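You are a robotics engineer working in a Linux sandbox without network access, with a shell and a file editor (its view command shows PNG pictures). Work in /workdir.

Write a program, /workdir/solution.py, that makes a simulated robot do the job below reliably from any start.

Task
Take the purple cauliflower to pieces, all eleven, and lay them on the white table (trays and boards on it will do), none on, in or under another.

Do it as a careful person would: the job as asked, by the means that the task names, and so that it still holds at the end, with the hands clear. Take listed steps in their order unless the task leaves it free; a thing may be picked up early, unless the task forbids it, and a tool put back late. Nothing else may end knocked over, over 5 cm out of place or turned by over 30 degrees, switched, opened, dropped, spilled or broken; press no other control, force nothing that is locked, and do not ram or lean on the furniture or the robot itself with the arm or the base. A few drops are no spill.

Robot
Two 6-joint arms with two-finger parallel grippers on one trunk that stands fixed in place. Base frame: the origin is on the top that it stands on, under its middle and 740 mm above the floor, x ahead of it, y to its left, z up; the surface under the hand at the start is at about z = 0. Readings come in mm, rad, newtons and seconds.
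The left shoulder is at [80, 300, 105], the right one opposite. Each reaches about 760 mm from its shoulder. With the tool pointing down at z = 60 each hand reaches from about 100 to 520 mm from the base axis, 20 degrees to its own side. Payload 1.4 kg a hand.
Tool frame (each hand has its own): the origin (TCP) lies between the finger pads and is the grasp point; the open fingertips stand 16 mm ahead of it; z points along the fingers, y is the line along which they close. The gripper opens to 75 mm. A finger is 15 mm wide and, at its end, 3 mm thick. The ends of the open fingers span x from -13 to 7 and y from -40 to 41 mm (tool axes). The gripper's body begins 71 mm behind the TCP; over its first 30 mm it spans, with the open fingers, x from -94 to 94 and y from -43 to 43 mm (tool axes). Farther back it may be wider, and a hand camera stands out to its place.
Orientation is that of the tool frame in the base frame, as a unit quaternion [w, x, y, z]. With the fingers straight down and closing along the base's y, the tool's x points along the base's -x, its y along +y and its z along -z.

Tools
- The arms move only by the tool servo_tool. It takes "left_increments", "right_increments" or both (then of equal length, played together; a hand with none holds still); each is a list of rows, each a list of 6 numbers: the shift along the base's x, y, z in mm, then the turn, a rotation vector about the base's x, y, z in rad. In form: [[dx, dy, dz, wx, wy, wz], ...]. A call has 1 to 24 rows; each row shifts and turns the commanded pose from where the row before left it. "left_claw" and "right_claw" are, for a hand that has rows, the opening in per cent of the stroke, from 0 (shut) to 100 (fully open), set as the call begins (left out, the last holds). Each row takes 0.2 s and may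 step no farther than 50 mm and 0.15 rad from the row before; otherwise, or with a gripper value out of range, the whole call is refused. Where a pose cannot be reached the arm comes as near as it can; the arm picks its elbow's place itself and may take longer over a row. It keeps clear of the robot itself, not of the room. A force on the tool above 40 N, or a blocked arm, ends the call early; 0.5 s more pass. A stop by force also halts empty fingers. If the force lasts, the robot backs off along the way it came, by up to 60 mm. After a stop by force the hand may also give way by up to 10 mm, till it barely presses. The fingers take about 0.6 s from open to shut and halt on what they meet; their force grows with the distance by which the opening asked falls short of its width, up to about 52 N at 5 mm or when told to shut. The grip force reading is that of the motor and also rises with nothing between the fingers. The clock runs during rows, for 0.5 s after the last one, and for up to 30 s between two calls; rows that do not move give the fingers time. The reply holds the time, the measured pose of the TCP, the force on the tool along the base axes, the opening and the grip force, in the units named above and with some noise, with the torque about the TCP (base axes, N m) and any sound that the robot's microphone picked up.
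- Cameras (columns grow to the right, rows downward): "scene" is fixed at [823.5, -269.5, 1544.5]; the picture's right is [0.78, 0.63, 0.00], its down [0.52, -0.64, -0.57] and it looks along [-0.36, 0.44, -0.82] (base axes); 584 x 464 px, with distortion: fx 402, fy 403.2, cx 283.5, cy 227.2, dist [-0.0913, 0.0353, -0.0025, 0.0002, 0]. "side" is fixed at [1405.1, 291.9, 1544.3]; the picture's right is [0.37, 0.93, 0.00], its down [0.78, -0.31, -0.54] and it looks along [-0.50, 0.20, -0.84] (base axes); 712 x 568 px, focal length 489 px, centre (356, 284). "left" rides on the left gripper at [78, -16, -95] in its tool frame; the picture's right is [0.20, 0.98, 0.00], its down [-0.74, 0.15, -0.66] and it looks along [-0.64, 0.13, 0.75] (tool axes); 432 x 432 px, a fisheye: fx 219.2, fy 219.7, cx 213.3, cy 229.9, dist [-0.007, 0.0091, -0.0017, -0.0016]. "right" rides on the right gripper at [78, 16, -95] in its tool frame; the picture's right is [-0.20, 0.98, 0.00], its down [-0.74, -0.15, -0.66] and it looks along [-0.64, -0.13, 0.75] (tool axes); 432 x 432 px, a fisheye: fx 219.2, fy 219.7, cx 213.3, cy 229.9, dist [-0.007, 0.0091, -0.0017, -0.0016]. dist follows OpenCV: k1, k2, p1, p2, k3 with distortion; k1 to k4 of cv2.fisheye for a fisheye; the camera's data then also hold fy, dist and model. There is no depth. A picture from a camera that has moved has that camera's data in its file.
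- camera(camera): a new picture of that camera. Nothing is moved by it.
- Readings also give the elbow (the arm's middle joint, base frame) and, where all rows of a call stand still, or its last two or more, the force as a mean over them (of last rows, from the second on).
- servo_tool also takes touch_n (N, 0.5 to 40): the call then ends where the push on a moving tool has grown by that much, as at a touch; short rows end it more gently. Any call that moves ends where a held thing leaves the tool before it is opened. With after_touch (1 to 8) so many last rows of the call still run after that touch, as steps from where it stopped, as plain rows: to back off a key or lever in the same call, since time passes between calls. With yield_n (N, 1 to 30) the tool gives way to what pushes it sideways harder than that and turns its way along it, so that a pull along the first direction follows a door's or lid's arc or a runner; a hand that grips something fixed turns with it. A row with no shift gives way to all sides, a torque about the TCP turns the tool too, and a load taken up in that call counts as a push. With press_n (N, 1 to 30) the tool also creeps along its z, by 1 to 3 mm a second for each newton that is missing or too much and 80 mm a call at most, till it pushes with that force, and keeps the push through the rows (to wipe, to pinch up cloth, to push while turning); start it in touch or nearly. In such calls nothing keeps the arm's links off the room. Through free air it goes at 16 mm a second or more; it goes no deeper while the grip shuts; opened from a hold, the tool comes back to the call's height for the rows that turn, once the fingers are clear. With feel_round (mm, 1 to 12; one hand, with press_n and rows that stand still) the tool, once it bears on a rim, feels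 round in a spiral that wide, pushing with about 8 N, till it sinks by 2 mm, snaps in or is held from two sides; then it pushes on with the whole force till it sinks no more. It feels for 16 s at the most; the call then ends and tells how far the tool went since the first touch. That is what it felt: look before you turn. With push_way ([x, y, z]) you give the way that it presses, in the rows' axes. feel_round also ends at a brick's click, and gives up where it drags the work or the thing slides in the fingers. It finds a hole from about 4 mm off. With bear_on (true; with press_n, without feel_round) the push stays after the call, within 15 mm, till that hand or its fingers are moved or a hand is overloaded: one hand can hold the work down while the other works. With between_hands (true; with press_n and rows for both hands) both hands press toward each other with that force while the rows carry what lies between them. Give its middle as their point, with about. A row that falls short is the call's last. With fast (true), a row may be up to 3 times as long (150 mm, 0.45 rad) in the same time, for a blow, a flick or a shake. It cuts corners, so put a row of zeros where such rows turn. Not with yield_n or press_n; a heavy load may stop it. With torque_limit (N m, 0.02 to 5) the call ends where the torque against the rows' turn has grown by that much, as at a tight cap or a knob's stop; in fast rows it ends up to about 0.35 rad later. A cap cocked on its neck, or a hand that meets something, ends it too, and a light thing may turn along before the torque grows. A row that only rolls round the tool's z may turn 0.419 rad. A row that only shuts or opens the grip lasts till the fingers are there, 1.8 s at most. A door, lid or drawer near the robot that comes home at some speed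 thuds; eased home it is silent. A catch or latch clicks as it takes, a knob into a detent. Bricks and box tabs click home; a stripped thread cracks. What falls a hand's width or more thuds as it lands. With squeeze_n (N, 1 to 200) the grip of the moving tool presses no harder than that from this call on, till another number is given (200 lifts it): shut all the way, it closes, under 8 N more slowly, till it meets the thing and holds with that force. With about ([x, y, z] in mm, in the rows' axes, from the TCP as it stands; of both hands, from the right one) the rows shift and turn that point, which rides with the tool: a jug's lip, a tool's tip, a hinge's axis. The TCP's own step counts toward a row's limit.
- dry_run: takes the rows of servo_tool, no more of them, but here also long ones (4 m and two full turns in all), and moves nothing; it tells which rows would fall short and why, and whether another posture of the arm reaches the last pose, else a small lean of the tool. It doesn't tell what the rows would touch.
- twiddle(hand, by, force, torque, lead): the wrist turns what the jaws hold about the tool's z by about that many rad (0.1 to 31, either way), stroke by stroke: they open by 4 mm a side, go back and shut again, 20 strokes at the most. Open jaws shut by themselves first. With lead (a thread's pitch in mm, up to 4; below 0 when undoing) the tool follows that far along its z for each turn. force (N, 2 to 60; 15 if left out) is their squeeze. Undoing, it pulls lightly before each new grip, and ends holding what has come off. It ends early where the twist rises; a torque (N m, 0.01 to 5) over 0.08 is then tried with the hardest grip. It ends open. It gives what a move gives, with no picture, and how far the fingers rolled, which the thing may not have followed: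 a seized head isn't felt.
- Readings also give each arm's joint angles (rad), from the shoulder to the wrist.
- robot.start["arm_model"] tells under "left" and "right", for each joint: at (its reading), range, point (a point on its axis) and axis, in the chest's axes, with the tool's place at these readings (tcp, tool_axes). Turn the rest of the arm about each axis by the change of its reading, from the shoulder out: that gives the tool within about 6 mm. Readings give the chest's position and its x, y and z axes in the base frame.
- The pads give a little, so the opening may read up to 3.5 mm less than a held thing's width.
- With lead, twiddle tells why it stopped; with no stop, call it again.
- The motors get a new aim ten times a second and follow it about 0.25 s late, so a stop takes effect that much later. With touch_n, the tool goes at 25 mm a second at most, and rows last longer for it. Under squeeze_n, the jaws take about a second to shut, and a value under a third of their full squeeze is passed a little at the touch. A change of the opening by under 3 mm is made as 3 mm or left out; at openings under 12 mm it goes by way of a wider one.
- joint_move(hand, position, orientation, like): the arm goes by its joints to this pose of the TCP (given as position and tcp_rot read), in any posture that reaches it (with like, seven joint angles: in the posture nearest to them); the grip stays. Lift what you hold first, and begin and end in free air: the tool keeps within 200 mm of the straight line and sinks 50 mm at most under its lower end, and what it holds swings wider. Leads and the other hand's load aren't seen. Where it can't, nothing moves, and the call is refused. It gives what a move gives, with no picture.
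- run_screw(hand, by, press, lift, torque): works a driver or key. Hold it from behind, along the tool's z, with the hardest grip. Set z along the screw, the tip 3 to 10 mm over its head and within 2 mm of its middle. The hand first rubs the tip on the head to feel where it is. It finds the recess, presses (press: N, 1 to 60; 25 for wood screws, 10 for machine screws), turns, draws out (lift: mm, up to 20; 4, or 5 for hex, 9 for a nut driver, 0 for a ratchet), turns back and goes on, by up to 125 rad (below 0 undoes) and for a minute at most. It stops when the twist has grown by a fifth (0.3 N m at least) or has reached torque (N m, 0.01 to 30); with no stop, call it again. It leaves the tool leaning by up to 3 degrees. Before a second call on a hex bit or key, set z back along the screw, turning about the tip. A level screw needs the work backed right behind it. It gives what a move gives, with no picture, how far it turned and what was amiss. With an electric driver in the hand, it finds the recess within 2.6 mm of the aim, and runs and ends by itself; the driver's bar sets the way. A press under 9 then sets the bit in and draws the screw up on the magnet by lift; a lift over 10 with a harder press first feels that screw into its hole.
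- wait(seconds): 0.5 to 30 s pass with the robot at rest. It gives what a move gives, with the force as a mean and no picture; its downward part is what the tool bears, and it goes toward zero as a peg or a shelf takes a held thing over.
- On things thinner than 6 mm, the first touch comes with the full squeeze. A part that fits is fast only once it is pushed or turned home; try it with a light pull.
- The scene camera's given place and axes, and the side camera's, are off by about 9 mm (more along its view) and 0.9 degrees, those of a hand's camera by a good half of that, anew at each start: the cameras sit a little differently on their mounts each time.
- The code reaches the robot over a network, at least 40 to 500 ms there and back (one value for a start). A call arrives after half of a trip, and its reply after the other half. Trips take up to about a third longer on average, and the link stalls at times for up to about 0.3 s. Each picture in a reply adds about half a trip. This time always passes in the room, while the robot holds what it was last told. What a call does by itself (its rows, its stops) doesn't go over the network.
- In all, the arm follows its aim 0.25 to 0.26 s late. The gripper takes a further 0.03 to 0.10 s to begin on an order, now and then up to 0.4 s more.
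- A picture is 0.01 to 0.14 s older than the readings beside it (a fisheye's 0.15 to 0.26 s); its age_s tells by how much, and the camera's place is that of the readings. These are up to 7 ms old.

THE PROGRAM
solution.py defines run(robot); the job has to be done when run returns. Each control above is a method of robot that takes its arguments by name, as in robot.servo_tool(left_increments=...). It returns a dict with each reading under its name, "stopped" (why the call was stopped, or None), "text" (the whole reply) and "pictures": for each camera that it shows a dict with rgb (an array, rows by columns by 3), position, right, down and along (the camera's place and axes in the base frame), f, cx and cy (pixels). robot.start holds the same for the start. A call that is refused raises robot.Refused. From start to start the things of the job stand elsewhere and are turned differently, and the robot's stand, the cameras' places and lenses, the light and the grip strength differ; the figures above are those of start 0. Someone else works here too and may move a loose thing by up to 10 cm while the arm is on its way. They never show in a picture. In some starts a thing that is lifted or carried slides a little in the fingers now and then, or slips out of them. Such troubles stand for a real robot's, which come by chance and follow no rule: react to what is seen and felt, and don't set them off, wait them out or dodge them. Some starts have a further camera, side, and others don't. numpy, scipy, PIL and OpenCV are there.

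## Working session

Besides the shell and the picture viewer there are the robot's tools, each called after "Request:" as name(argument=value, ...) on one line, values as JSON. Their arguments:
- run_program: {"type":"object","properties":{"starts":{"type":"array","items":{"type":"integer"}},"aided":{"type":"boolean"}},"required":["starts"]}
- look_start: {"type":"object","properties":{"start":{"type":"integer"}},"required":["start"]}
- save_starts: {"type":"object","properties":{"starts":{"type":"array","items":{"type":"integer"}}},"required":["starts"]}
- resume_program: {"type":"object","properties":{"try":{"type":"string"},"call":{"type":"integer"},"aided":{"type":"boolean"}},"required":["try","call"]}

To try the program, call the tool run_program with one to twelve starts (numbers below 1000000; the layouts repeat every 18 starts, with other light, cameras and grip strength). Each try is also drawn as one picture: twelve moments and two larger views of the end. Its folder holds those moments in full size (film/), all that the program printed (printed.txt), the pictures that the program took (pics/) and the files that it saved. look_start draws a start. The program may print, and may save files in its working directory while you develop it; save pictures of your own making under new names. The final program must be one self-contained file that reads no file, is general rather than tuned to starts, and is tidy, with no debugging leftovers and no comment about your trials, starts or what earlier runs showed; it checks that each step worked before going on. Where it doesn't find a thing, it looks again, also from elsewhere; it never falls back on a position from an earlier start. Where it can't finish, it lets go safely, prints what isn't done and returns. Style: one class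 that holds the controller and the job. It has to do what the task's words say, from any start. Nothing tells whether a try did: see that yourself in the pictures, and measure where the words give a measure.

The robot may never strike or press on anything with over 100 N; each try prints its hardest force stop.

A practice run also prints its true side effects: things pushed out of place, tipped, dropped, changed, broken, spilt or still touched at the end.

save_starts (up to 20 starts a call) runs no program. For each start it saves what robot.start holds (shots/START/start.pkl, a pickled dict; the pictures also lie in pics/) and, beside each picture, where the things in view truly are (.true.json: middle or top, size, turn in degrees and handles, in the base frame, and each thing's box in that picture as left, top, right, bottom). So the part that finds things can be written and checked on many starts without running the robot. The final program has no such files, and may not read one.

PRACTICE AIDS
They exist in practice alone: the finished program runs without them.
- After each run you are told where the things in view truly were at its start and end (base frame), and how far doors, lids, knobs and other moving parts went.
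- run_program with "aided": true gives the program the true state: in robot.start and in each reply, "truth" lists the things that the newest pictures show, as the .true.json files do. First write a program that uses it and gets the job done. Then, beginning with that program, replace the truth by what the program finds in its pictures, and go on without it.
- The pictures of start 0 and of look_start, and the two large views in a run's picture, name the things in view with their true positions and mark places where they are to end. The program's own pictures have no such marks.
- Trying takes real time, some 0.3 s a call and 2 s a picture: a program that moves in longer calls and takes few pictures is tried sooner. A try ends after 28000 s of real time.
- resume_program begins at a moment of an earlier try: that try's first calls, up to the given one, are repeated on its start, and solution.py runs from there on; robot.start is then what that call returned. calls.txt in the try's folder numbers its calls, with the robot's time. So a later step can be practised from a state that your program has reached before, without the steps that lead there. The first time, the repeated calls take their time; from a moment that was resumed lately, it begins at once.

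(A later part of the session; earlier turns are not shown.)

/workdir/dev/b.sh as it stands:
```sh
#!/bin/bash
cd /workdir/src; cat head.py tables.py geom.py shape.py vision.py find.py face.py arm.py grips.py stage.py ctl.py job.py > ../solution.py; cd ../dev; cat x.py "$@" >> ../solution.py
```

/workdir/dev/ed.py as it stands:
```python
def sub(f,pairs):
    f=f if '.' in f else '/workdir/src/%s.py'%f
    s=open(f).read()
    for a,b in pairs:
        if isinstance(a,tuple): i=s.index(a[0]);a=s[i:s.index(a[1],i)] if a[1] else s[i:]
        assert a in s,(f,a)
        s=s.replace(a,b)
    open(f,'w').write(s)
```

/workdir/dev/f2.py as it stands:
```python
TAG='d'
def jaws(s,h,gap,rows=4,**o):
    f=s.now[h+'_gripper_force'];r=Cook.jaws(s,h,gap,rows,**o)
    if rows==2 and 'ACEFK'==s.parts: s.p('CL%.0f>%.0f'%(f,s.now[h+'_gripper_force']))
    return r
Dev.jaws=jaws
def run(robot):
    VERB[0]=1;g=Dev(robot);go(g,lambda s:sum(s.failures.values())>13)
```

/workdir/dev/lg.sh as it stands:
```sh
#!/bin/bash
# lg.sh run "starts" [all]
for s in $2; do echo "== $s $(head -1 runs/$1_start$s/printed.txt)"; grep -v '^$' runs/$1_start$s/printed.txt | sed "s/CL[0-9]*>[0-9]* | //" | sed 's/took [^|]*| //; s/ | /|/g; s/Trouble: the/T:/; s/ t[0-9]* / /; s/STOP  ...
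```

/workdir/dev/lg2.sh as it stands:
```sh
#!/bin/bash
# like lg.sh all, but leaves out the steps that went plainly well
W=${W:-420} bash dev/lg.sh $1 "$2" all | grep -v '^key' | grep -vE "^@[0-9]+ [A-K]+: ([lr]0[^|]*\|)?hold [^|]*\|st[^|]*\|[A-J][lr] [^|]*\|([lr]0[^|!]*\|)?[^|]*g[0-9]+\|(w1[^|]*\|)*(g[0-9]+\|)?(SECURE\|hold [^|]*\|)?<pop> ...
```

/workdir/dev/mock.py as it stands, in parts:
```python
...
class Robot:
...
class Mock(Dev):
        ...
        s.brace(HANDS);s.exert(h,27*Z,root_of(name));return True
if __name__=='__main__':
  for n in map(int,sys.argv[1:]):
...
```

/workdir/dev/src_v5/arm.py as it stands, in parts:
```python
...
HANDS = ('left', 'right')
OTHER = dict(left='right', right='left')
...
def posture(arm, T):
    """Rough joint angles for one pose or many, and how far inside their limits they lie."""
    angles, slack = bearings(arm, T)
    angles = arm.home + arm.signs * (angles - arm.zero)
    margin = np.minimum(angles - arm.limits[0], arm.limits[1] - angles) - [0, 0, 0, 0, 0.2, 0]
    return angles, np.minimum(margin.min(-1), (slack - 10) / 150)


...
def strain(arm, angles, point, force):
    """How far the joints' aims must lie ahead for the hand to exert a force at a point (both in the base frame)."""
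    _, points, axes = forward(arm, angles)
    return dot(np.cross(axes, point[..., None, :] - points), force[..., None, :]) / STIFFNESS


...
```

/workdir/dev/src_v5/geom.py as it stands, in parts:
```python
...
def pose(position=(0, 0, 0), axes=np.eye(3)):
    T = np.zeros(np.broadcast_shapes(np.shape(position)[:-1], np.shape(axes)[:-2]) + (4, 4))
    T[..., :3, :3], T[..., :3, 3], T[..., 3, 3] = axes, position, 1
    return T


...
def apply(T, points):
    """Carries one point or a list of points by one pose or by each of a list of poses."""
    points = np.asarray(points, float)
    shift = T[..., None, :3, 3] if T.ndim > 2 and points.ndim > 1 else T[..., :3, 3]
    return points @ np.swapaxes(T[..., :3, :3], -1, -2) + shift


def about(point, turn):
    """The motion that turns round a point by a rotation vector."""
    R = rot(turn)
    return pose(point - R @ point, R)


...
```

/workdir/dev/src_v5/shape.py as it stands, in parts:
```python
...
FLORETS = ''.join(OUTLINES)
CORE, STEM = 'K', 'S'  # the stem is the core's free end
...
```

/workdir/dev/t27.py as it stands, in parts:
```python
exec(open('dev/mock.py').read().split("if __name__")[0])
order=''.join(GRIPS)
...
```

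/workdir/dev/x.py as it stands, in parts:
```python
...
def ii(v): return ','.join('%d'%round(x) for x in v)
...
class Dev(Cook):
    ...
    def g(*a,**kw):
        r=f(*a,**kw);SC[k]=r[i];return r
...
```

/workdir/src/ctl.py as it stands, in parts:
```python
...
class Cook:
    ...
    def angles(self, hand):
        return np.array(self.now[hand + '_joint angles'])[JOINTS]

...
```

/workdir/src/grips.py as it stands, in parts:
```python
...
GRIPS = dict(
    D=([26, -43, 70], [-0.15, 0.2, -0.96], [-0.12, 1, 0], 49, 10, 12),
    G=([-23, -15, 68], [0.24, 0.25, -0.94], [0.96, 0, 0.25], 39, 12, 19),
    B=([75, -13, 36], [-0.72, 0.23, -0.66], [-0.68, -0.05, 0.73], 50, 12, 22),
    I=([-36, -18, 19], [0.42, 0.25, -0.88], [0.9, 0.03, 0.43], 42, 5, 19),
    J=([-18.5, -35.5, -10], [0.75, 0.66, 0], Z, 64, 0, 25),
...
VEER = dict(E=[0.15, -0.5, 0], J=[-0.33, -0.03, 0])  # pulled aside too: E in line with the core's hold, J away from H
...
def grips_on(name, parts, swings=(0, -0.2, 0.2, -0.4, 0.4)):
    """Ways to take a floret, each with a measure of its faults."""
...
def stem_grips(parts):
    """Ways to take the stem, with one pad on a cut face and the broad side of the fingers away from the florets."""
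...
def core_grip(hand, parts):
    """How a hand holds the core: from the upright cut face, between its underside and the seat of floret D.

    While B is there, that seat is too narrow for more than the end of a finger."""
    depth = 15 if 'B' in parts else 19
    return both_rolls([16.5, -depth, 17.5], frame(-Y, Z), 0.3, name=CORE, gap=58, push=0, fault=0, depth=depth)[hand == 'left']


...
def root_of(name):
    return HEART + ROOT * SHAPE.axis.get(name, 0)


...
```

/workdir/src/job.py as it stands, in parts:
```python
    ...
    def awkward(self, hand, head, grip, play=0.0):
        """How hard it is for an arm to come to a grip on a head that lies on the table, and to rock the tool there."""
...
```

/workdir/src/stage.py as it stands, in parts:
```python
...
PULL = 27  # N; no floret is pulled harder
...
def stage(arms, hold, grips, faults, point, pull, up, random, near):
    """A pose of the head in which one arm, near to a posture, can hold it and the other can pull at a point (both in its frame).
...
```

```bash
cd /workdir; cp -r src dev/src_v6; python3 - <<'E'
import sys; sys.path.insert(0,'dev')
from ed import sub
sub('stage',[("(np.maximum(0, 130 - room) / 10) ** 2 + heart[:, 2] / 100","(np.maximum(0, 130 - room) / 10) ** 2 + (heart[:, 2] / 200) ** 2")])
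E
bash dev/b.sh f2.py
cat > dev/t28b.py <<'E'
exec(open('dev/mock.py').read().split("if __name__")[0])
order=''.join(GRIPS)
r=Robot(0);g=Mock(r)
for name in sys.argv[1]:
  parts=order[order.index(name):]+'K'
  for holder in ('left','right'):
    for veer in ((0,1) if name in VEER else (0,)):
      for up in (1,3):
        grs=grips_on(name,parts)
        arms=[g.arm[holder],g.arm[OTHER[holder]]]
        print(name,holder,'veer',veer,'up',up,end=': ')
        for seed in range(3):
            pull=PULL*(Z+np.array(VEER.get(name,0)))
            T,k,c=stage(arms,core_grip(holder,parts).pose,np.array([x.pose for x in grs]),np.array([x.fault for x in grs]),root_of(name),pull if veer else PULL*Z,up*Z,np.random.default_rng(seed),g.angles(holder));gr=grs[k]
            lag=[np.abs(strain(a,posture(a,T@P)[0],apply(T,root_of(name)),T[:3,:3]@pull)).max() for a,P in zip(arms,(core_grip(holder,parts).pose,gr.pose))]
            print('[f%.1f c%.1f lag%.2f %s up%.1f]'%(gr.fault,c,max(lag),ii(T[:3,3]),T[2,2]),end=' ')
        print()
E
python3 dev/t28b.py JH
```

```text
J left veer 0 up 1: [f6.4 c18.9 lag0.53 477,-99,211 up0.5] [f9.3 c19.0 lag0.51 474,-87,261 up0.7] [f9.3 c19.2 lag0.51 505,83,236 up0.7] 
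J left veer 0 up 3: [f9.3 c19.8 lag0.51 493,-73,260 up0.7] [f11.4 c20.2 lag0.49 418,-58,261 up0.8] [f9.3 c20.1 lag0.52 492,83,253 up0.7] 
J left veer 1 up 1: [f11.4 c20.7 lag0.44 390,126,266 up0.9] [f11.4 c20.6 lag0.43 391,144,255 up0.9] [f11.4 c20.7 lag0.43 406,96,267 up0.9] 
J left veer 1 up 3: [f11.4 c20.7 lag0.43 386,152,261 up0.9] [f11.4 c21.1 lag0.43 402,105,281 up0.9] [f11.4 c20.8 lag0.43 399,112,268 up0.9] 
J right veer 0 up 1: [f6.4 c12.4 lag0.54 432,26,139 up0.2] [f6.4 c12.3 lag0.54 413,21,144 up0.2] [f6.4 c12.3 lag0.54 420,-13,140 up0.2] 
J right veer 0 up 3: [f6.4 c17.0 lag0.54 405,36,143 up0.3] [f6.4 c17.1 lag0.55 384,67,138 up0.2] [f6.4 c16.9 lag0.54 403,50,142 up0.2] 
J right veer 1 up 1: [f6.4 c15.9 lag0.49 480,-7,168 up-0.2] [f6.4 c15.7 lag0.48 498,-63,155 up-0.1] [f6.4 c15.7 lag0.48 499,-53,150 up-0.2] 
J right veer 1 up 3: [f7.8 c22.8 lag0.49 469,-8,153 up0.1] [f7.8 c22.8 lag0.49 469,13,151 up0.1] [f7.8 c22.8 lag0.49 474,-20,151 up0.1] 
H left veer 0 up 1: [f0.0 c8.2 lag0.49 329,13,176 up0.4] [f0.0 c8.3 lag0.49 314,41,180 up0.4] [f0.0 c8.2 lag0.49 316,13,178 up0.4] 
H left veer 0 up 3: [f0.0 c10.7 lag0.49 336,5,253 up0.6] [f0.0 c10.7 lag0.49 349,-15,243 up0.5] [f0.0 c10.6 lag0.49 332,-2,262 up0.6] 
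H right veer 0 up 1: [f0.0 c11.4 lag0.46 224,-8,341 up0.9] [f0.0 c11.6 lag0.46 227,-7,354 up0.9] [f4.1 c12.7 lag0.41 240,-26,300 up0.9] 
H right veer 0 up 3: [f0.0 c11.6 lag0.46 229,-21,343 up0.9] [f0.0 c11.9 lag0.44 237,-29,354 up0.9] [f4.1 c12.7 lag0.42 235,-21,297 up0.9] 
```

```bash
cd /workdir; ls runs/149_start90 runs/149_start90/film | head -40; W=700 bash dev/lg2.sh 149 "90 95 98"
```

```text
runs/149_start90:
calls.txt
film
film.png
pics
printed.txt
solution.py

runs/149_start90/film:
00_0s.png
01_47s.png
02_90s.png
03_133s.png
04_193s.png
05_283s.png
06_402s.png
07_561s.png
08_781s.png
09_913s.png
10_1075s.png
11_1230s.png
== 90 key d7085
@8 ABCDEFGHIJK: TURN|Dl f4.0 s-1 c12|25,-39,74/22,-2,82 g35|l0.06!|T: head is not where it should be
@31 ABCDEFGHIJK: new 487,67|id l 487,67,30 True 0.65 437,118,12 yaw5 up -0.00,-0.00,1.00|
@35 ABCDEFGHIJK: TURN|Dl f7.1 s-1 c7|29,-39,76/26,-4,83 g32|l0.00!|T: head is not where it should be
@56 ABCDEFGHIJK: new 499,60|id l 499,60,30 True 0.58 447,112,12 yaw8 up -0.00,-0.00,1.00|
@60 ABCDEFGHIJK: TURN|Dl f7.1 s-1 c4|32,-39,72/29,-1,80 g36|<pop>|l0.62 -14,-17,0 0° |yaw-109|
@78 ABCDEFGHIJK: Dl f0.4 s1 c6|28,-22,76/26,-1,81 g19|w10 26,-13,80 g11|LEFTl|T: fingers slid off
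@99 ABCDEFGHIJK: new 445,61|id l 445,61,30 True 0.57 455,84,12 yaw-97 up 0.00,-0.01,1.00|
@104 ABCDEFGHIJK: TURN|Dr f4.0 s1 c86|T: fingers met nothing
@121 ABCDEFGHIJK: new 439,74|id l 439,74,30 True 0.65 457,94,11 yaw-97 up 0.01,-0.00,1.00|
@125 ABCEFGHIJK: Gl f0.0 s1 c0|-15,-13,69/11,-13,75 g23|g19|l0.42 -2,-1,4 9° |
@142 ABCEFGHIJK: st3 246,7,103 up1.0|Kr f0.0 s-1|T: fingers met nothing
@162 ABCEFGHIJK: l0.72 4,-21,15 28° |st1 335,7,111 up1.0|st1 335,7,111 up1.0|Kr f0.0 s-1|20,-12,0/20,-12,40 g38|g37|HOLD 0.54 4,1,-5 0,0,0° g36.6|SECURE|HOLD 0.55 4,1,-4 1,-1,0° g36.6|HOLD 0.55 5,0,-4 0,0,-1° g36.6|<pop>|
@208 ABCEFGHIJK: INSPECT|HOLD 0.49 5,-1,-5 -2,1,-4° g36.6|st1 348,3,76 up0.9|0.61|
@215 ABCEFGHIJK: hold 0.73 5,0,-5 -2,1,-4° g36.6|st6 400,-64,131 up0.3|Gl f0.4 s1|<snap>|<pop>|-4,-8,53/15,-8,58 g17|T: grip is too shallow
<thud>|
@241 ABCEFGHIJK: INSPECT|HOLD 0.48 6,-1,-5 0,2,-4° g36.6|st1 335,-2,85 up0.9|CENSUS ABCEFHIJK|0.63|
@272 ACEFHIJK: HOLD 0.72 6,-1,-8 0,6,-6° g36.6|st6 331,-83,130 up0.3|Il f0.0 s1|-32,-17,20/-3,-16,34 g29|g24|SECURE|hold 0.63 1,0,-2 -1,-1,0° g38.5|<pop>|+F19 (17:17) g22,38|TRAVEL l 1.22,-0.10,2.30,-0.21,1.85,-0.34 now 0.93,-0.40,2.03,0.33,1.39,-0.60 want 0.07,0.64,1.15,0.82,1.59,0.03 other 0.22,-0.06,2.35,0.06,0.71,-0.31 ["left joints allow a turn about the tool's z of: [1.396, -2.618]"]|T: arm did not arrive
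@309 ACEFHJK: lay 343,249|
@315 ACEFHJK: INSPECT|hold 0.62 1,1,-2 -1,-2,-1° g38.1|st1 329,1,81 up0.9|0.71|
@502 K: INSPECT|r0.71 6,5,3 7° |HOLD 0.71 -6,-5,2 8,-1,-7° g36.3|st1 342,1,88 up0.9|0.00|
@509 K: lay 463,-116|SURVEY|8|5|7|6|
END @529 cpu119 K
== 95 key d3044
@8 ABCDEFGHIJK: TURN|Dl f0.4 s1 c0|26,-36,69/22,0,77 g34|<pop>|l0.55 7,-6,1 12° |yaw101|
@24 ABCDEFGHIJK: Dl f0.4 s1 c1|22,-35,70/19,-1,77 g31|w10 22,-27,67 g31|l0.50 0,10,-47 5° |lay 398,259|
@121 ABCEFHIJK: hold 0.79 -1,-2,0 -3,-4,-2° g36.7|st6 353,71,109 up0.4|Br f0.0 s-1|72,-15,43/50,-17,67 g29|w12 69,-15,45 g26|w12 62,-22,54 g0|T: grip is too shallow
@145 ABCEFHIJK: INSPECT|HOLD 0.81 -4,-2,-1 -2,-10,-3° g36.6|st1 317,14,87 up0.8|0.60|
@180 ACEFHIJK: l0.79 -8,-2,0 12° |HOLD 0.79 -8,-1,-3 -4,-22,-3° g36.4|st9 360,33,180 up0.4|Ir f0.4 s1|-35,-19,18/-2,-19,33 g34|g24|SECURE|hold 0.74 -4,-2,1 -1,0,-1° g36.4|<pop>|+F19 (17:17) g21,36|lay 453,-154|
@279 ACEFK: hold 0.58 -5,1,1 -7,-2,0° g35.4|st6 210,53,198 up0.9|Er f0.4 s1|6,-47,39/34,-26,46 g32|g30|<pop>|+F15 (9:5) g24,35|LEFTr|<thud>|TRAVEL r 0.62,-0.07,1.72,1.01,0.49,-0.94 now 0.61,-0.07,1.71,1.01,0.49,-0.95 want 0.64,0.11,1.83,0.56,1.54,0.00 other 0.44,-0.16,2.22,0.68,0.61,0.99 ["right joints allow a turn about the tool's z of: [3.142, -1.047]", 'heard: thud', 'stopped in row 1 (right hand): the held thing left the tool; the commanded pose is now the measured one']|T: arm was stopped on its way
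@299 ACFK: lay 385,-69|
@305 ACFK: INSPECT|HOLD 0.55 -6,2,2 -7,-2,-3° g35.0|st1 323,7,77 up0.9|0.68|
@407 K: lay 526,237|SURVEY|6|7|5|6|
END @425 cpu71 K
== 98 key d2988
@8 ABCDEFGHIJK: TURN|Dl f1.8 s1 c1|25,-35,72/21,0,79 g33|yaw168|
@26 ABCDEFGHIJK: Dl f0.4 s-1 c3|20,-33,71/17,1,79 g33|w10 18,-28,70 g33|w12 18,-23,65 g34|<pop>|w12 18,-19,61 g33|l0.59 -3,9,-38 2° |lay 475,258|
@56 ABCEFGHIJK: Gl f1.8 s1 c5|-16,-12,69/8,-12,75 g22|g19|l0.13 0,7,10 8° |
@74 ABCEFGHIJK: st1 335,10,109 up1.0|Kr f0.0 s-1|16,-16,0/16,-16,41 g38|g37|hold 0.87 0,3,1 1,0,-1° g36.8|
@92 ABCEFGHIJK: hold 0.84 0,3,1 -2,0,-2° g36.8|st6 413,-85,121 up0.3|Gl f0.0 s1|-13,-10,61/10,-10,67 g22|T: grip is too shallow
<pop>|
@116 ABCEFGHIJK: INSPECT|hold 0.77 1,4,1 -7,-2,-1° g36.5|st1 343,0,87 up0.8|0.66|
@121 ABCEFGHIJK: hold 0.72 1,2,1 -3,-2,-2° g36.5|<thud>|st6 283,-83,171 up0.3|Gl f0.0 s1|CENSUS ABCEFHIJK|T: head is not as it was
@132 ABCEFHIJK: INSPECT|hold 0.77 0,1,2 0,-1,-3° g36.5|st1 330,3,86 up0.9|0.55|
@137 ABCEFHIJK: hold 0.71 1,2,1 1,-1,-4° g36.5|st6 389,-14,194 up0.4|Bl f0.0 s-1|68,-18,38/46,-19,62 g29|w12 59,-15,31 g29|Trouble: a pose is out of reach
<pop>|<thud>|TRAVEL l 1.42,-0.06,2.74,-1.44,2.65,-0.59 now 1.42,-0.06,2.74,-1.44,2.65,-0.59 want -0.08,-0.24,1.69,0.95,1.52,0.01 other 0.71,0.19,1.41,1.11,1.19,0.34 ["left joints allow a turn about the tool's z of: [0.175, -1.396]"]|Trouble: no free way
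@161 ABCEFHIJK: INSPECT|hold 0.66 0,1,1 0,-1,-3° g36.5|TRAVEL l 1.42,-0.06,2.74,-1.44,2.65,-0.59 now 1.42,-0.06,2.74,-1.44,2.65,-0.59 want -0.08,-0.24,1.69,0.95,1.52,0.01 other 0.71,0.19,1.41,1.11,1.19,0.34 ['taken']|Trouble: no free way
TRAVEL l 1.59,0.12,2.83,-1.46,2.74,-0.89 now 1.59,0.12,2.83,-1.46,2.74,-0.89 want -0.08,-0.24,1.69,0.95,1.52,0.01 other 0.73,0.20,1.43,1.12,1.19,0.34 ["left joints allow a turn about the tool's z of: [0.524, -1.745]"]|Trouble: no free way
@165 ABCEFHIJK: INSPECT|r0.64 -12,-1,0 22° |HOLD 0.64 5,0,-3 -3,21,-5° g36.5|TRAVEL l 1.59,0.12,2.83,-1.46,2.74,-0.89 now 1.59,0.12,2.83,-1.46,2.74,-0.89 want -0.08,-0.24,1.69,0.95,1.52,0.01 other 0.73,0.20,1.43,1.12,1.19,0.34 ['taken']|Trouble: no free way
@172 ABCEFHIJK: INSPECT|HOLD 0.66 5,1,-3 -3,21,-5° g36.5|st1 346,-1,90 up0.9|CENSUS ACEFHIJK|0.60|
@177 ACEFHIJK: HOLD 0.54 5,2,-3 -7,20,-5° g36.5|st7 319,-6,142 up0.0|Il f0.4 s-1|-34,-24,19/-4,-24,33 g30|g27|SECURE|r0.51 3,3,4 13° |hold 0.55 3,1,-2 2,1,-2° g36.5|<pop>|+F14 (8:6) g20,36|new 250,291|lay 366,256|
@358 AK: r0.56 -5,-4,-2 3° |HOLD 0.56 9,-1,-9 2,5,-10° g34.6|st7 369,22,184 up0.8|Al f0.4 s-1|l0.39!|55,-15,-1/55,-15,30 g28|g26|SECURE|hold 0.49 -4,3,-1 3,1,-1° g38.4|<pop>|+F19 (17:17) g25,38|lay 564,245|
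@399 K: INSPECT|r0.51 17,2,-1 28° |HOLD 0.51 -17,5,-3 -9,-25,-7° g37.8|st1 334,16,81 up0.8|0.00|
@406 K: lay 478,-246|SURVEY|10|7|7|4|
END @426 cpu89 K
```

```bash
cd /workdir; cat dev/t51.py; cat dev/mock.py; ls dev/st | grep -E 'd7085|d2988' | head -50 | tr '\n' ' '
```

```text
exec(open('dev/mock.py').read().split("if __name__")[0])
r=Robot(0);g=Mock(r)
for parts in sys.argv[1].split(','):
  g.parts=parts;name=next(n for n in GRIPS if n in parts)
  sets=dict(next=grips_on(name,parts),stem=stem_grips(parts))
  if 'lying_grips' in globals(): sets=dict(all=lying_grips(name,parts))
  for rest in resting_poses(parts)[:7]:
    out={k:[] for k in sets}
    for yaw in np.radians(np.arange(0,360,45)):
        H=pose([340,0,0],rot(yaw*Z))@rest
        for k,gs in sets.items():
            c,h,gr=Cook.choose(g,H,gs);out[k].append('%d%s'%(min(c,99),gr.name*(k=='all')))
    print(parts,'up',ff(rest[2,:3]),'h%d'%rest[2,3],' '.join('%s[%s]'%(k,' '.join(v)) for k,v in out.items()))
import sys,json,os
os.environ['OMP_NUM_THREADS']='1';os.environ['OPENBLAS_NUM_THREADS']='1'
for _f in 'head tables geom shape vision find face arm grips stage ctl+job'.split(): exec(compile(''.join(open('/workdir/src/%s.py'%_g).read() for _g in _f.split('+')),_f,'exec'))
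exec(open('/workdir/dev/x.py').read());TAG='m'
def Mtruth(t):
    c=[x for x in t if x['name']=='purple cauliflower'][0];return pose(c['centre'],rot(np.radians(c['yaw'])*Z))@pose([0,19.5,-19.5])
class Robot:
    class Refused(Exception): pass
    def __init__(r,n):
        r.start=pickle.load(open('/workdir/shots/%d/start.pkl'%n,'rb'));r.M=None
        for f in ('scene','side','left','right'):
            try: r.M=Mtruth(json.load(open('/workdir/shots/%d/pics/000_%s.true.json'%(n,f)))['things']);break
            except Exception: pass
        r.t=0;r.worst=0
    def servo_tool(r,**a):
        g=r.g;out=dict(stopped=None,text='')
        for h in HANDS:
            if h+'_increments' not in a: continue
            q=g.angles(h);T=r.T[h]
            for row in a[h+'_increments']:
                assert norm(row[:3])<=50 and norm(row[3:])<=.15
                T=pose(T[:3,3]+row[:3],rot(row[3:])@T[:3,:3]);q2=inverse(g.ideal[h],T,q,0)
                if q2 is None: r.miss+=1
                else: q=q2
            r.T[h]=T;P=forward(g.ideal[h],q)[0];x=Rotation.from_matrix(P[:3,:3]).as_quat();j=np.zeros(7);j[JOINTS]=q
            out.update({h+'_position':P[:3,3],h+'_tcp_rot':[x[3],*x[:3]],h+'_joint angles':j})
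            if h+'_claw' in a: out[h+'_finger_gap']=a[h+'_claw']*.75 or 36
            n=len(a[h+'_increments'])
        r.t+=.2*n+.7;out['time']=r.t
        if r.miss: print('MISS%d'%r.miss,end=' ');r.miss=0
        return out
class Mock(Dev):
    def __init__(s,robot):
        Cook.__init__(s,robot);s.n=0;s.key='m';robot.g=s;robot.T=dict(s.aim);robot.miss=0;s.stop=None
    def keep(s,*a): pass
    def shot(s,*a): pass
    def follow(s,*a,**k): return True
    def patches(s,h): return []
    def look_down(s,h,t):
        s.travel(h,s.eye_pose(h,np.array([*t,0.]),330));return [(apply(s.robot.M,[20,-37,35]),5000)]
    def identify(s,h,spot,side):
        s.travel(h,s.eye_pose(h,spot,215,side));M=s.robot.M;s.head=dict.fromkeys(HANDS,M);s.p(ii(M[:3,3]),'yaw%d'%np.degrees(np.arctan2(M[1,0],M[0,0])))
        if 'D' in s.parts: s.tray=M@pose([20.6,-37.4,0]);s.board=dict.fromkeys(HANDS,s.tray)
        s.calibrate(h);return True
    def touch(s,h,grip):
        s.p(grip.name,h[0],'f%.1f s%d'%(grip.fault,grip.side),'' if s.carrier else 'cost%.1f'%s.chosen);Cook.touch(s,h,grip)
    def take(s,h,grip): Cook.take(s,h,grip)
    def holds_well(s,h,*a): return True
    def inspect(s): s.p("INSPECT");Cook.inspect(s)
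    def exert(s,h,f,pt,tools=None):
        if tools is None: return Cook.exert(s,h,f,pt,tools)
        return Cook.exert(s,h,0*f,pt,tools)
    def work_in(s,h,grip,force,rock=0.,tilt=0.):
        Cook.work_in(s,h,grip,force,rock,tilt);s.loose+=tilt>.12
    def raise_up(s,h,name):
        if name!='D': return Cook.raise_up(s,h,name)
        pts=s.points_on(h,name);s.line(h,pose(45*Z)@s.aim[h]);s.note_parts(s.parts.replace('D',''));s.load[h]=pts;s.robot.M=s.head[h];return False
    def pull(s,h,name):
        s.brace(HANDS);s.exert(h,27*Z,root_of(name));return True
if __name__=='__main__':
  for n in map(int,sys.argv[1:]):
    print('\n== start',n,end='');r=Robot(n)
    if r.M is None: continue
    g=Mock(r);t=time.time()
    try: g.work()
    except Exception: print(traceback.format_exc()[-900:])
    print('\nend',g.parts,'t%d cpu%d'%(r.t,time.time()-t))
d2988_0.pkl d2988_116.pkl d2988_121.pkl d2988_132.pkl d2988_137.pkl d2988_161.pkl d2988_165.pkl d2988_172.pkl d2988_177.pkl d2988_215.pkl d2988_243.pkl d2988_26.pkl d2988_271.pkl d2988_299.pkl d2988_328.pkl d2988_358.pkl d2988_399.pkl d2988_405.pkl d2988_406.pkl d2988_56.pkl d2988_74.pkl d2988_8.pkl d2988_92.pkl d7085_0.pkl d7085_104.pkl d7085_121.pkl d7085_125.pkl d7085_142.pkl d7085_162.pkl d7085_208.pkl d7085_215.pkl d7085_241.pkl d7085_246.pkl d7085_272.pkl d7085_309.pkl d7085_31.pkl d7085_315.pkl d7085_321.pkl d7085_35.pkl d7085_350.pkl d7085_379.pkl d7085_409.pkl d7085_441.pkl d7085_471.pkl d7085_502.pkl d7085_508.pkl d7085_509.pkl d7085_56.pkl d7085_60.pkl d7085_78.pkl 
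```

```bash
cd /workdir; for r in $(ls -d runs/14[0-9]_start* runs/13[5-9]_start* | sort); do f=$r/printed.txt; grep -qE '^@0 ' $f || continue; echo -n "${r#runs/} "; grep -E '^@[0-9]+ t[0-9]+ ABC(D)?EFGHIJK' $f | grep -oE '(TURN|[DGS][lr] f[0-9.]+ s-?1 c[0-9]+|yaw-?[0-9]+|K[lr] )' | sed 's/ f[0-9.]* s-*1 //' | tr '\n' ' '; echo -n " thud:$(grep -o thud $f | wc -l) T:$(grep -c Trouble $f) "; grep END $f; done
```

```text
136_start54 yaw3 TURN Dlc12 yaw-114 TURN Drc73 yaw-154 Dlc1 Glc2 Kr   thud:1 T:2 END @472 t875 cpu73 K
136_start55 yaw91 Dlc0 Grc0 Kl   thud:0 T:9 END @603 t1104 cpu94 FHJK
136_start56 yaw114 Dlc0 Grc0 Kl   thud:0 T:8 END @659 t1194 cpu95 FHJK
136_start57 yaw91 Dlc0 Grc0 yaw68 Grc0 Kl   thud:0 T:8 END @559 t1107 cpu102 FHJK
136_start58 yaw84 Dlc0 Grc0 Kl   thud:0 T:8 END @681 t1227 cpu99 FHJK
136_start59 yaw95 TURN Dlc0 yaw113 Dlc3 Grc2 Kl   thud:2 T:5 END @654 t1171 cpu97 K
136_start60 yaw104 Dlc0 Grc1 Kl   thud:1 T:4 END @423 t794 cpu71 FHJK
136_start61 yaw82 Dlc0 Grc0 Kl  Kl   thud:0 T:8 END @548 t1186 cpu91 FHJK
136_start62 yaw94 TURN Dlc1 yaw161 TURN Dlc1 yaw-159 Drc1 Glc2 Kr  Kr  Kr   thud:3 T:5 END @561 t1190 cpu114 K
136_start63 yaw96 Dlc0 Grc0 Kl   thud:1 T:8 END @647 t1196 cpu95 FHJK
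136_start64 yaw93 Dlc0 Grc0 Kl   thud:1 T:7 END @805 t1518 cpu123 K
136_start65 yaw74 Dlc2 Grc0 Kl   thud:0 T:1 END @486 t923 cpu68 K
137_start66 yaw-172 Drc0 Glc4 yaw-172 Glc2 Kr   thud:1 T:2 END @433 t801 cpu80 K
137_start67 yaw98 Dlc0 yaw101 Dlc1 yaw96 Dlc1 yaw96 Grc0 Kl  Kl  Kl  Kl   thud:1 T:10 END @436 t833 cpu98 ACEFK
137_start68 yaw95 Dlc0 Grc0 Kl  Kl  Kl  Kl  Kl   thud:2 T:4 END @484 t945 cpu84 K
137_start69 yaw94 Dlc0 Grc1 Kl  Kl   thud:1 T:8 END @306 t648 cpu82 ACEFHK
137_start70 yaw106 Dlc0 Grc2 Kl  Kl   thud:2 T:8 END @375 t775 cpu88 ACEFJK
137_start71 yaw107 Dlc0 Grc1 Kl   thud:1 T:0 END @419 t782 cpu64 K
137_start72 yaw4 TURN Dlc15 yaw-105 TURN Drc93 yaw-157 Dlc1 Glc2 yaw-170 Glc2 Kr   thud:1 T:6 END @365 t702 cpu80 ACEFHJK
137_start73 yaw91 Dlc0 Grc0 Kl  Kl   thud:0 T:3 END @494 t1067 cpu92 K
137_start74 yaw114 Dlc0 Grc1 Kl   thud:1 T:3 END @514 t1072 cpu85 K
137_start75 yaw91 Dlc0 Grc0 Kl   thud:2 T:0 END @385 t695 cpu62 K
137_start76 yaw84 Dlc0 Grc0 Kl  Kl   thud:0 T:1 END @444 t924 cpu72 K
137_start77 yaw95 TURN Dlc0 yaw108 Dlc1 Grc1 Kl   thud:0 T:3 END @547 t1166 cpu91 K
147_start78 yaw105 Dlc0 Grc0 Kl   thud:1 T:1 END @373 t753 cpu66 K
147_start79 yaw82 Dlc0 Grc0 Kl   thud:0 T:0 END @402 t867 cpu67 K
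147_start80 yaw94 TURN Dlc1 yaw170 Dlc2 Glc4 Kr   thud:1 T:7 END @349 t795 cpu81 ACEK
147_start81 yaw96 Dlc0 Grc0 Kl   thud:0 T:4 END @583 t1184 cpu105 K
147_start82 yaw92 Dlc0 Grc0 Kl   thud:0 T:0 END @376 t768 cpu61 K
147_start83 yaw73 Dlc2 Grc0 Kl   thud:0 T:2 END @444 t960 cpu77 K
147_start84 yaw-171 Drc0 Src12 Kl   thud:0 T:8 END @379 t848 cpu84 ACFK
147_start85 yaw98 Dlc0 Grc0 Kl   thud:0 T:0 END @375 t770 cpu64 K
147_start86 yaw95 Dlc0 Grc0 Kl   thud:0 T:1 END @418 t853 cpu67 K
147_start87 yaw93 Dlc0 Grc1 Kl   thud:1 T:5 END @653 t1381 cpu129 K
147_start88 yaw106 Dlc0 yaw97 Dlc1 Grc1 Kl   thud:0 T:1 END @413 t905 cpu72 K
147_start89 yaw108 Dlc0 yaw99 Dlc1 Grc1 Kl   thud:0 T:1 END @407 t886 cpu69 K
149_start100 yaw92 Dlc0 Grc0 Kl   thud:0 T:1 END @414 t926 cpu62 K
149_start101 yaw74 Dlc2 Grc0 Kl   thud:3 T:3 END @510 t1094 cpu77 K
149_start90 yaw4 TURN Dlc12 yaw5 TURN Dlc7 yaw8 TURN Dlc4 yaw-109 Dlc6 yaw-97 TURN Drc86 yaw-97 Glc0 Kr  Kr   thud:1 T:7 END @529 t1229 cpu119 K
149_start91 yaw92 Dlc0 Grc0 Kl   thud:0 T:1 END @425 t921 cpu63 K
149_start92 yaw114 Dlc0 Grc1 Kl   thud:4 T:16 END @603 t1656 cpu455 EK
149_start93 yaw91 Dlc0 Grc0 Kl   thud:0 T:2 END @435 t907 cpu70 K
149_start94 yaw84 Dlc0 Grc0 Kl   thud:2 T:2 END @440 t910 cpu72 K
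149_start95 yaw95 TURN Dlc0 yaw101 Dlc1 Grc0 Kl   thud:2 T:2 END @425 t891 cpu71 K
149_start96 yaw104 Dlc0 Grc0 Kl   thud:0 T:0 END @419 t926 cpu83 K
149_start97 yaw82 Dlc0 yaw73 Dlc1 Grc0 Kl   thud:0 T:2 END @476 t947 cpu73 K
149_start98 yaw94 TURN Dlc1 yaw168 Dlc3 Glc5 Kr   thud:2 T:7 END @426 t908 cpu89 K
149_start99 yaw96 Dlc0 Grc0 Kl   thud:0 T:0 END @397 t775 cpu58 K
```

```bash
cd /workdir; cat > dev/t52.py <<'E'
exec(open('dev/mock.py').read().split("if __name__")[0])
for n in map(int,sys.argv[1:]):
    r=Robot(n);g=Mock(r);M=r.M;mid=apply(M,[20,-37,0]);y0=np.degrees(np.arctan2(M[1,0],M[0,0]))
    sh=(np.clip([300,0,0]-mid,-28,28))*[1,1,0]
    print('start',n,'mid',ii(mid),'yaw%d'%y0)
    rows={k:[] for k in ('yaw','Dl','Dr','Gl','Gr','Sr','tl','tr')}
    for yaw in range(0,360,20):
        H=pose(sh)@about(mid,np.radians(yaw-y0)*Z)@M;rows['yaw'].append(yaw)
        for h in HANDS:
            g.parts=FLORETS+CORE
            rows['D'+h[0]].append(min(g.awkward(h,H,gr,0.2) for gr in grips_on('D',g.parts)[:6]))
            rows['t'+h[0]].append(min(g.awkward(h,H,gr)-0.7*gr.fault for gr in grips_on('D',g.parts,(0,-.2,.2,-.4,.4,-.6,.6,-.8,.8))))
            g.parts=g.parts.replace('D','')
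            rows['G'+h[0]].append(min(g.awkward(h,H,gr) for gr in grips_on('G',g.parts)))
        rows['Sr'].append(min(g.awkward('right',H,gr) for gr in stem_grips(g.parts)))
    for k,v in rows.items(): print('%4s'%k,' '.join('%3d'%min(x,999 if k=='yaw' else 99) for x in v))
E
python3 dev/t52.py 0 8 12 5 1
```

```text
start 0 mid 457,87,12 yaw4
 yaw   0  20  40  60  80 100 120 140 160 180 200 220 240 260 280 300 320 340
  Dl  86  92  88  91  42  34  12   3   4   5   4   4  14  17  62  77  79  86
  Dr  99  99  99  99  99  99  99  99  58  94  99  82  89  60  33  77  91  85
  Gl   1   1   3  32  47  81  88  99  81   9   1   1   0   0   0   0   0   0
  Gr   0   0   1   1   9  23  56  99  99  99  99  99  99  34  45   7   1   1
  Sr  17  99  99  99  68   6  16  58  99  99  99  99  99  99  99  99  99  12
  tl   2   2  85  91   2   0   0   0   0   0   0   0   0   0   0   0   1   1
  tr   2   2   2   2  12  32  99  99   2   1   1   0   0   0   0  28  21   2
start 8 mid 216,-135,12 yaw91
 yaw   0  20  40  60  80 100 120 140 160 180 200 220 240 260 280 300 320 340
  Dl  93  94  73  36  25   7   6   8   9   2  19  20  52  83  91  95  96  87
  Dr   0   0   2   7  14  22  28  27  12   2   0   0   0   0   0   0   0   0
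  Gl   1  18  40  57  84  99  99  54   8   1   0   0   0   0   0   0   0   1
  Gr   0   0   0   0   0   1   1   2   8  18  30  47  24   5   0   0   0   0
  Sr   8  64  99  99  10   6   6   6   6   7   7   7   7   7   7   6   6   7
  tl  41  93  24   1   0   0   0   0   0   0   0   0   0   1   1   1   1   2
  tr   0   0   0   0   1   6  24  27  11   0   0   0   0   0   0   0   0   0
start 12 mid 338,-83,12 yaw-171
 yaw   0  20  40  60  80 100 120 140 160 180 200 220 240 260 280 300 320 340
  Dl  79  91  91  32  25   7   1   2   3   2   4  10  15  53  66  66  74  75
  Dr   7  12  13  24  41  35  54  41  11   2   0   0   0   0   0   0   0   2
  Gl   1   3  29  50  84  90  99  81   4   1   0   0   0   0   0   0   0   1
  Gr   0   0   0   0   0   1   1   4  20  27  65  99  36   1   0   0   0   0
  Sr   8  56  99  99  25   6   6   6   7   7   9  13  14  12   8   7   6   6
  tl   4  90  91   2   0   0   0   0   0   0   0   0   0   0   0   1   1   2
  tr   0   0   0   0   1   3  40  39   4   0   0   0   0   0   0   0   0   0
start 5 mid 209,-121,12 yaw92
 yaw   0  20  40  60  80 100 120 140 160 180 200 220 240 260 280 300 320 340
  Dl  85  98  68  35  12   1   1   2   2   0   8  11  40  57  64  67  68  74
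  Dr   0   0   1   6  13  22  28  29  14   3   0   0   0   0   0   0   0   0
  Gl   1  10  44  44  89  99  97  35   3   1   0   0   0   0   0   0   0   1
  Gr   0   0   0   0   0   0   1   2   7  16  29  46  29   7   0   0   0   0
  Sr   7   9  99  99  14   6   6   6   6   7   7   7   7   7   7   7   7   7
  tl  32  98  20   1   0   0   0   0   0   0   0   0   0   0   0   1   1   2
  tr   0   0   0   0   1   4  20  29  13   0   0   0   0   0   0   0   0   0
start 1 mid 206,-13,12 yaw87
 yaw   0  20  40  60  80 100 120 140 160 180 200 220 240 260 280 300 320 340
  Dl  38  55  32  11   0   0   0   0   0   0   0   0   3   7  11  14  26  42
  Dr   3   7  11  14  26  42  38  55  41  13   0   0   0   0   0   0   0   0
  Gl   1   1   6  63  33  74  99  22   1   0   0   0   0   0   0   0   0   0
  Gr   0   0   0   0   0   0   1   1   6  25  33  74  99  22  10  12   0   0
  Sr  10  94  99  99  99  10   6   6   7   7   7   9  12  13  10   7   7   7
  tl  19  50  27   1   0   0   0   0   0   0   0   0   0   0   0   0   0  10
  tr   0   0   0   0   0   1   7  50  31  13   0   0   0   0   0   0   0   0
```

```bash
cd /workdir; for r in $(ls -d runs/14[79]_start* runs/137_start* runs/136_start{54,62} | sort); do f=$r/printed.txt; grep -E '^@[0-9]+ t[0-9]+ ABCEFGHIJK: .*st[0-9].*G[lr] f' $f | sed 's/.*| st/st/; s/ | /|/g; s/pull True/+/' | cut -c1-150 | sed "s/^/${r##*start} /"; done | sort -t'|' -k2,2.2 -s
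```

```text
54 st5 265,-118,171 up0.3|Gl f0.0 s1|-13,-16,67/13,-17,75 g24|g21|<pop>|+ F23 (21:19) g21,37|lay 330,254|
62 st5 283,-79,175 up0.3|Gl f0.0 s1|-12,-21,69/12,-21,75 g21|Trouble: the grip is too shallow
62 st6 288,-72,188 up0.4|Gl f0.0 s1|-10,-15,73/9,-15,78 g16|Trouble: the grip is too shallow
62 st6 426,-50,132 up0.3|Gl f0.0 s1|-15,-20,60/13,-20,67 g25|g23|SECURE|see r 0.34 0,0,0 0° BAD|see r 0.34 0,0,0 0° BAD|see r 0.56 2,-12,23 17° |HOLD 0.5
62 st8 286,-72,198 up0.5|Gl f0.0 s1|-15,-22,61/13,-23,69 g27|g23|<pop>|+ F21 (19:17) g23,35|lay 449,258|
66 st6 297,-65,174 up0.3|Gl f0.4 s1|-16,-12,67/7,-12,73 g21|g18|<pop>|+ F21 (19:16) g19,36|lay 427,257|
72 st6 288,-62,174 up0.4|Gl f0.4 s1|-15,-22,69/13,-21,76 g26|g23|<pop>|+ F23 (21:17) g23,36|lay 501,228|
80 st6 287,-89,177 up0.3|Gl f0.0 s1|-16,-19,67/12,-19,74 g26|g22|<pop>|+ F21 (19:16) g22,37|lay 362,227|
90 st6 400,-64,131 up0.3|Gl f0.4 s1|<snap>|<pop>|-4,-8,53/15,-8,58 g17|Trouble: the grip is too shallow
98 st6 413,-85,121 up0.3|Gl f0.0 s1|-13,-10,61/10,-10,67 g22|Trouble: the grip is too shallow
98 st6 283,-83,171 up0.3|Gl f0.0 s1|CENSUS ABCEFHIJK|Trouble: the head is not as it was
67 st6 236,72,212 up0.7|Gr f0.4 s1|-17,-16,71/8,-16,78 g22|g20|<pop>|+ F21 (19:18) g19,36|lay 445,-255|
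68 st7 449,49,197 up0.3|Gr f0.4 s1|-14,-20,64/12,-20,71 g24|g22|<pop>|+ F23 (21:17) g22,36|lay 427,-252|
69 st6 408,62,194 up0.3|Gr f0.0 s1|-28,-17,64/11,-17,73 g37|g20|<pop>|+ F21 (19:17) g20,37|lay 455,-243|
70 st6 420,17,190 up0.3|Gr f0.0 s1|-16,-16,66/11,-16,73 g24|g21|<pop>|+ F21 (19:17) g21,37|lay 463,-257|
71 st5 418,12,197 up0.2|Gr f0.0 s1|-14,-13,61/12,-13,67 g23|g20|<pop>|+ F23 (21:17) g20,37|lay 454,-236|
73 st6 258,32,207 up0.7|Gr f0.4 s1|-14,-19,66/12,-19,73 g24|g22|SECURE|HOLD 0.67 2,-2,-5 0,0,0° g37.1|hold 0.67 1,-2,0 0,0,1° g37.1|<pop>|+ F19 (17:18) g
74 st5 444,66,126 up0.4|Gr f0.0 s1|-14,-17,65/14,-18,72 g25|g21|<pop>|+ F21 (19:17) g21,35|lay 459,-253|
75 st5 421,37,207 up0.3|Gr f0.0 s1|-16,-17,59/11,-17,66 g25|g21|<pop, thud>|+ F23 (21:19) g19,36|lay 460,-254|
76 st5 421,29,193 up0.2|Gr f0.0 s1|-16,-16,62/11,-15,69 g25|g21|<pop>|+ F21 (19:17) g21,35|lay 440,-249|
77 st5 447,41,114 up0.4|Gr f0.0 s1|-13,-21,58/16,-22,66 g27|g23|+ F10 (8:1) wig g23,37|lay 458,-253|
78 st6 419,30,199 up0.2|Gr f0.0 s1|-16,-13,67/8,-13,72 g22|g19|<pop>|+ F21 (19:17) g19,37|lay 437,-248|
79 st6 444,32,116 up0.4|Gr f0.0 s1|-15,-15,62/11,-15,69 g24|g21|STOP row 4 (left hand): arm was blocked|<pop>|+ F21 (19:16) g21,37|lay 429,-249|
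81 st6 283,23,207 up0.7|Gr f0.0 s1|-16,-17,63/11,-17,70 g25|g21|<pop>|+ F21 (19:19) g21,36|lay 509,-255|
82 st6 418,2,196 up0.2|Gr f0.0 s1|-16,-16,60/11,-17,67 g25|g22|<pop>|+ F23 (21:18) g22,37|lay 456,-237|
83 st6 444,15,115 up0.4|Gr f0.0 s1|-26,-20,63/14,-20,73 g38|g22|<pop>|+ F23 (21:18) g23,37|lay 494,-257|
84 st6 409,45,191 up0.2|Gr f0.0 s1|-15,-15,65/11,-15,71 g24|g21|<pop>|+ F23 (21:18) g21,37|lay 554,-189|
85 st6 347,92,168 up0.3|Gr f0.0 s1|-16,-15,71/9,-15,77 g22|g20|<pop>|+ F21 (19:15) g20,37|lay 462,-249|
86 st6 421,42,192 up0.2|Gr f0.0 s1|-18,-18,62/10,-18,69 g25|g22|<pop>|+ F21 (19:15) g22,37|lay 473,-251|
87 st6 400,60,191 up0.3|Gr f0.0 s1|-17,-14,61/10,-14,68 g25|g21|<pop>|+ F21 (19:17) g21,37|lay 465,-248|
88 st6 349,91,170 up0.3|Gr f0.0 s1|-16,-20,65/13,-20,73 g26|g23|<pop>|+ F21 (19:16) g23,37|lay 497,-257|
89 st6 435,79,122 up0.4|Gr f0.0 s1|-14,-13,64/11,-14,70 g23|g20|<pop>|+ F21 (19:17) g20,37|lay 462,-258|
100 st6 360,67,169 up0.3|Gr f0.0 s1|-15,-20,66/12,-20,73 g25|g22|<pop>|+ F21 (19:16) g22,37|lay 464,-260|
101 st6 409,50,182 up0.3|Gr f0.0 s1|-17,-17,65/9,-17,72 g24|g20|<pop>|+ F21 (19:16) g20,35|lay 367,-259|
91 st6 356,87,169 up0.3|Gr f0.0 s1|-15,-19,67/12,-19,73 g25|g21|<pop>|+ F23 (21:18) g21,37|lay 440,-257|
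92 st6 360,56,172 up0.3|Gr f0.0 s1|-16,-19,68/10,-19,75 g24|g21|<pop>|+ F21 (19:17) g21,37|lay 465,-259|
93 st6 351,62,166 up0.3|Gr f0.0 s1|-15,-20,69/12,-20,75 g25|g21|<pop>|+ F23 (21:17) g21,36|lay 397,-254|
94 st6 421,2,189 up0.2|Gr f0.0 s1|-16,-15,69/9,-16,76 g23|g20|STOP row 4 (left hand): arm was blocked|<pop>|+ F21 (19:16) g20,36|lay 456,-253|
95 st6 437,50,120 up0.4|Gr f0.0 s1|-17,-16,66/9,-16,72 g24|g20|<pop>|+ F23 (21:18) g20,37|lay 408,-250|
96 st6 401,72,195 up0.2|Gr f0.0 s1|-14,-14,62/11,-14,68 g22|g20|<pop>|+ F21 (19:17) g20,37|lay 501,-250|
97 st6 440,62,116 up0.4|Gr f0.0 s1|-15,-13,62/10,-14,69 g23|g20|<pop>|+ F23 (21:18) g20,37|lay 454,-250|
99 st6 243,55,196 up0.6|Gr f0.0 s1|-15,-19,62/11,-19,68 g25|g21|<pop>|+ F21 (19:18) g21,37|lay 409,-230|
```

```bash
cd /workdir; for r in $(ls -d runs/14[79]_start* | sort); do f=$r/printed.txt; grep -E '^@[0-9]+ t[0-9]+ ACEFHIJK: .*st[0-9].*I[lr] f' $f | sed 's/.*| st[0-9]* [-0-9,]* up//; s/ | /|/g; s/pull True/+/; s/STOP row . (\(.\)[a-z]* hand): held thing left tool/LEFT/; s/Trouble: the/T:/' | cut -c1-150 | sed "s/^/${r##*start} /"; done
```

```text
78 0.5|Ir f0.0 s1|see r 0.60 -4,-2,6 2° |-31,-17,22/-3,-16,36 g29|g25|<pop>|+ F21 (19:19) g22,36|lay 554,-234|
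79 0.5|Ir f0.0 s1|-33,-18,21/-4,-17,34 g29|g24|<pop>|+ F21 (19:19) g22,36|lay 539,-241|
80 0.2|Il f0.4 s-1|-33,-25,18/-3,-25,32 g30|g27|<pop>|+ F21 (19:18) g19,36|lay 402,121|
81 0.4|Ir f0.4 s1|see r 0.63 -4,-3,5 1° |-33,-17,19/-4,-16,32 g29|g23|<pop>|+ F21 (19:16) g22,36|lay 473,-156|
82 0.5|Ir f0.0 s1|-35,-20,23/-4,-19,39 g31|g25|<pop>|+ F21 (19:20) g22,36|lay 577,-212|
83 0.5|Ir f0.0 s1|-31,-17,23/-2,-17,37 g30|g25|LEFT|+ F21 (19:18) g0,36|T: floret slipped out of the fingers
83 0.5|Ir f0.0 s1|-35,-21,21/-1,-20,37 g34|g24|LEFT|+ F21 (19:16) g0,36|T: floret slipped out of the fingers
83 0.5|Ir f0.0 s1|-34,-19,23/-2,-19,38 g33|g24|SECURE|hold 0.82 0,-2,-2 0,1,1° g37.0|<pop>|+ F19 (17:18) g21,37|lay 519,-150|
84 0.5|Ir f0.0 s1|-34,-17,21/-1,-16,37 g34|g25|<pop>|+ F21 (19:19) g22,36|lay 385,-128|
85 0.4|Ir f0.4 s1|-31,-17,20/-4,-17,32 g27|g23|<pop>|+ F21 (19:19) g22,37|lay 566,-251|
86 0.5|Ir f0.0 s1|-36,-20,25/-6,-20,39 g30|g24|<pop>|+ F21 (19:19) g22,36|lay 509,-151|
87 0.5|Ir f0.0 s1|see r 0.63 0,-4,6 2° |-34,-18,25/-4,-18,40 g31|g24|LEFT|+ F21 (19:18) g0,36|T: floret slipped out of the fingers
87 0.5|Ir f0.0 s1|-33,-19,22/-3,-18,36 g30|g24|<pop>|+ F21 (19:18) g22,36|lay 577,-250|
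88 0.5|Ir f0.0 s1|-33,-18,19/-2,-18,34 g31|g24|<pop>|+ F21 (19:16) g22,36|lay 523,-141|
89 0.5|Ir f0.0 s1|-30,-17,21/0,-16,36 g30|g25|<pop>|+ F21 (19:17) g23,37|lay 566,-242|
100 0.5|Ir f0.0 s1|TRAVEL r 0.18,0.05,1.90,0.90,1.57,0.02 now 0.18,0.05,1.90,0.90,1.57,0.02 want 1.47,-0.34,2.84,-0.84,2.55,-1.11 other 0.52,-0.11,2.23,-0
100 0.5|Ir f0.0 s1|-32,-19,19/-4,-18,32 g28|g24|<pop>|+ F23 (21:18) g21,36|lay 508,-163|
101 0.5|Ir f0.0 s1|-32,-18,20/-3,-17,35 g30|g25|<pop>|+ F21 (19:19) g23,35|new 354,-203|lay 442,-157|
90 0.3|Il f0.0 s1|-32,-17,20/-3,-16,34 g29|g24|SECURE|hold 0.63 1,0,-2 -1,-1,0° g38.5|<pop>|+ F19 (17:17) g22,38|TRAVEL l 1.22,-0.10,2.30,-0.21,1.85,-0.3
91 0.5|Ir f0.0 s1|-32,-19,22/-2,-19,36 g31|g24|LEFT|+ F19 (17:14) g0,37|T: floret slipped out of the fingers
91 0.5|Ir f0.0 s1|-34,-19,26/-4,-18,40 g29|g25|<pop>|+ F21 (19:18) g22,36|lay 333,-247|
92 0.5|Ir f0.0 s1|-31,-15,22/-2,-14,35 g29|g24|<pop>|+ F19 (17:17) g22,36|lay 493,-150|
93 0.5|Ir f0.0 s1|TRAVEL r 0.15,0.28,1.67,0.64,1.60,0.01 now 0.15,0.28,1.67,0.64,1.60,0.01 want 1.43,-0.16,2.79,-1.09,2.61,-0.92 other 0.52,-0.01,2.12,-0
93 0.5|Ir f0.0 s1|-33,-17,18/0,-17,33 g33|g24|LEFT|+ F19 (17:15) g0,36|T: floret slipped out of the fingers
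93 0.4|Ir f0.4 s-1|-32,-18,22/-5,-17,35 g27|g23|SECURE|hold 0.68 2,-2,-2 0,1,0° g35.5|<pop>|+ F19 (17:18) g22,36|new 481,-215|lay 303,-203|
94 0.5|Ir f0.0 s1|-39,-24,26/-7,-24,42 g32|g24|<pop>|+ F21 (19:19) g21,35|lay 571,-211|
95 0.4|Ir f0.4 s1|-35,-19,18/-2,-19,33 g34|g24|SECURE|hold 0.74 -4,-2,1 -1,0,-1° g36.4|<pop>|+ F19 (17:17) g21,36|lay 453,-154|
96 0.5|Ir f0.0 s1|-31,-17,26/-3,-17,40 g28|g24|<pop>|+ F21 (19:17) g23,37|lay 420,-135|
97 0.5|Ir f0.0 s1|-31,-16,19/0,-16,34 g31|g23|LEFT|+ F19 (17:17) g0,36|T: floret slipped out of the fingers
97 0.4|Ir f0.0 s1|-32,-17,18/-2,-17,32 g30|g23|<pop>|+ F21 (19:18) g21,36|lay 566,-209|
98 0.0|Il f0.4 s-1|-34,-24,19/-4,-24,33 g30|g27|SECURE|see r 0.51 3,3,4 13° |hold 0.55 3,1,-2 2,1,-2° g36.5|<pop>|+ F14 (8:6) g20,36|new 250,291|lay 366,
99 0.5|Ir f0.0 s1|-32,-16,24/-3,-16,38 g29|g25|<pop>|+ F23 (21:20) g22,36|lay 294,-250|
```

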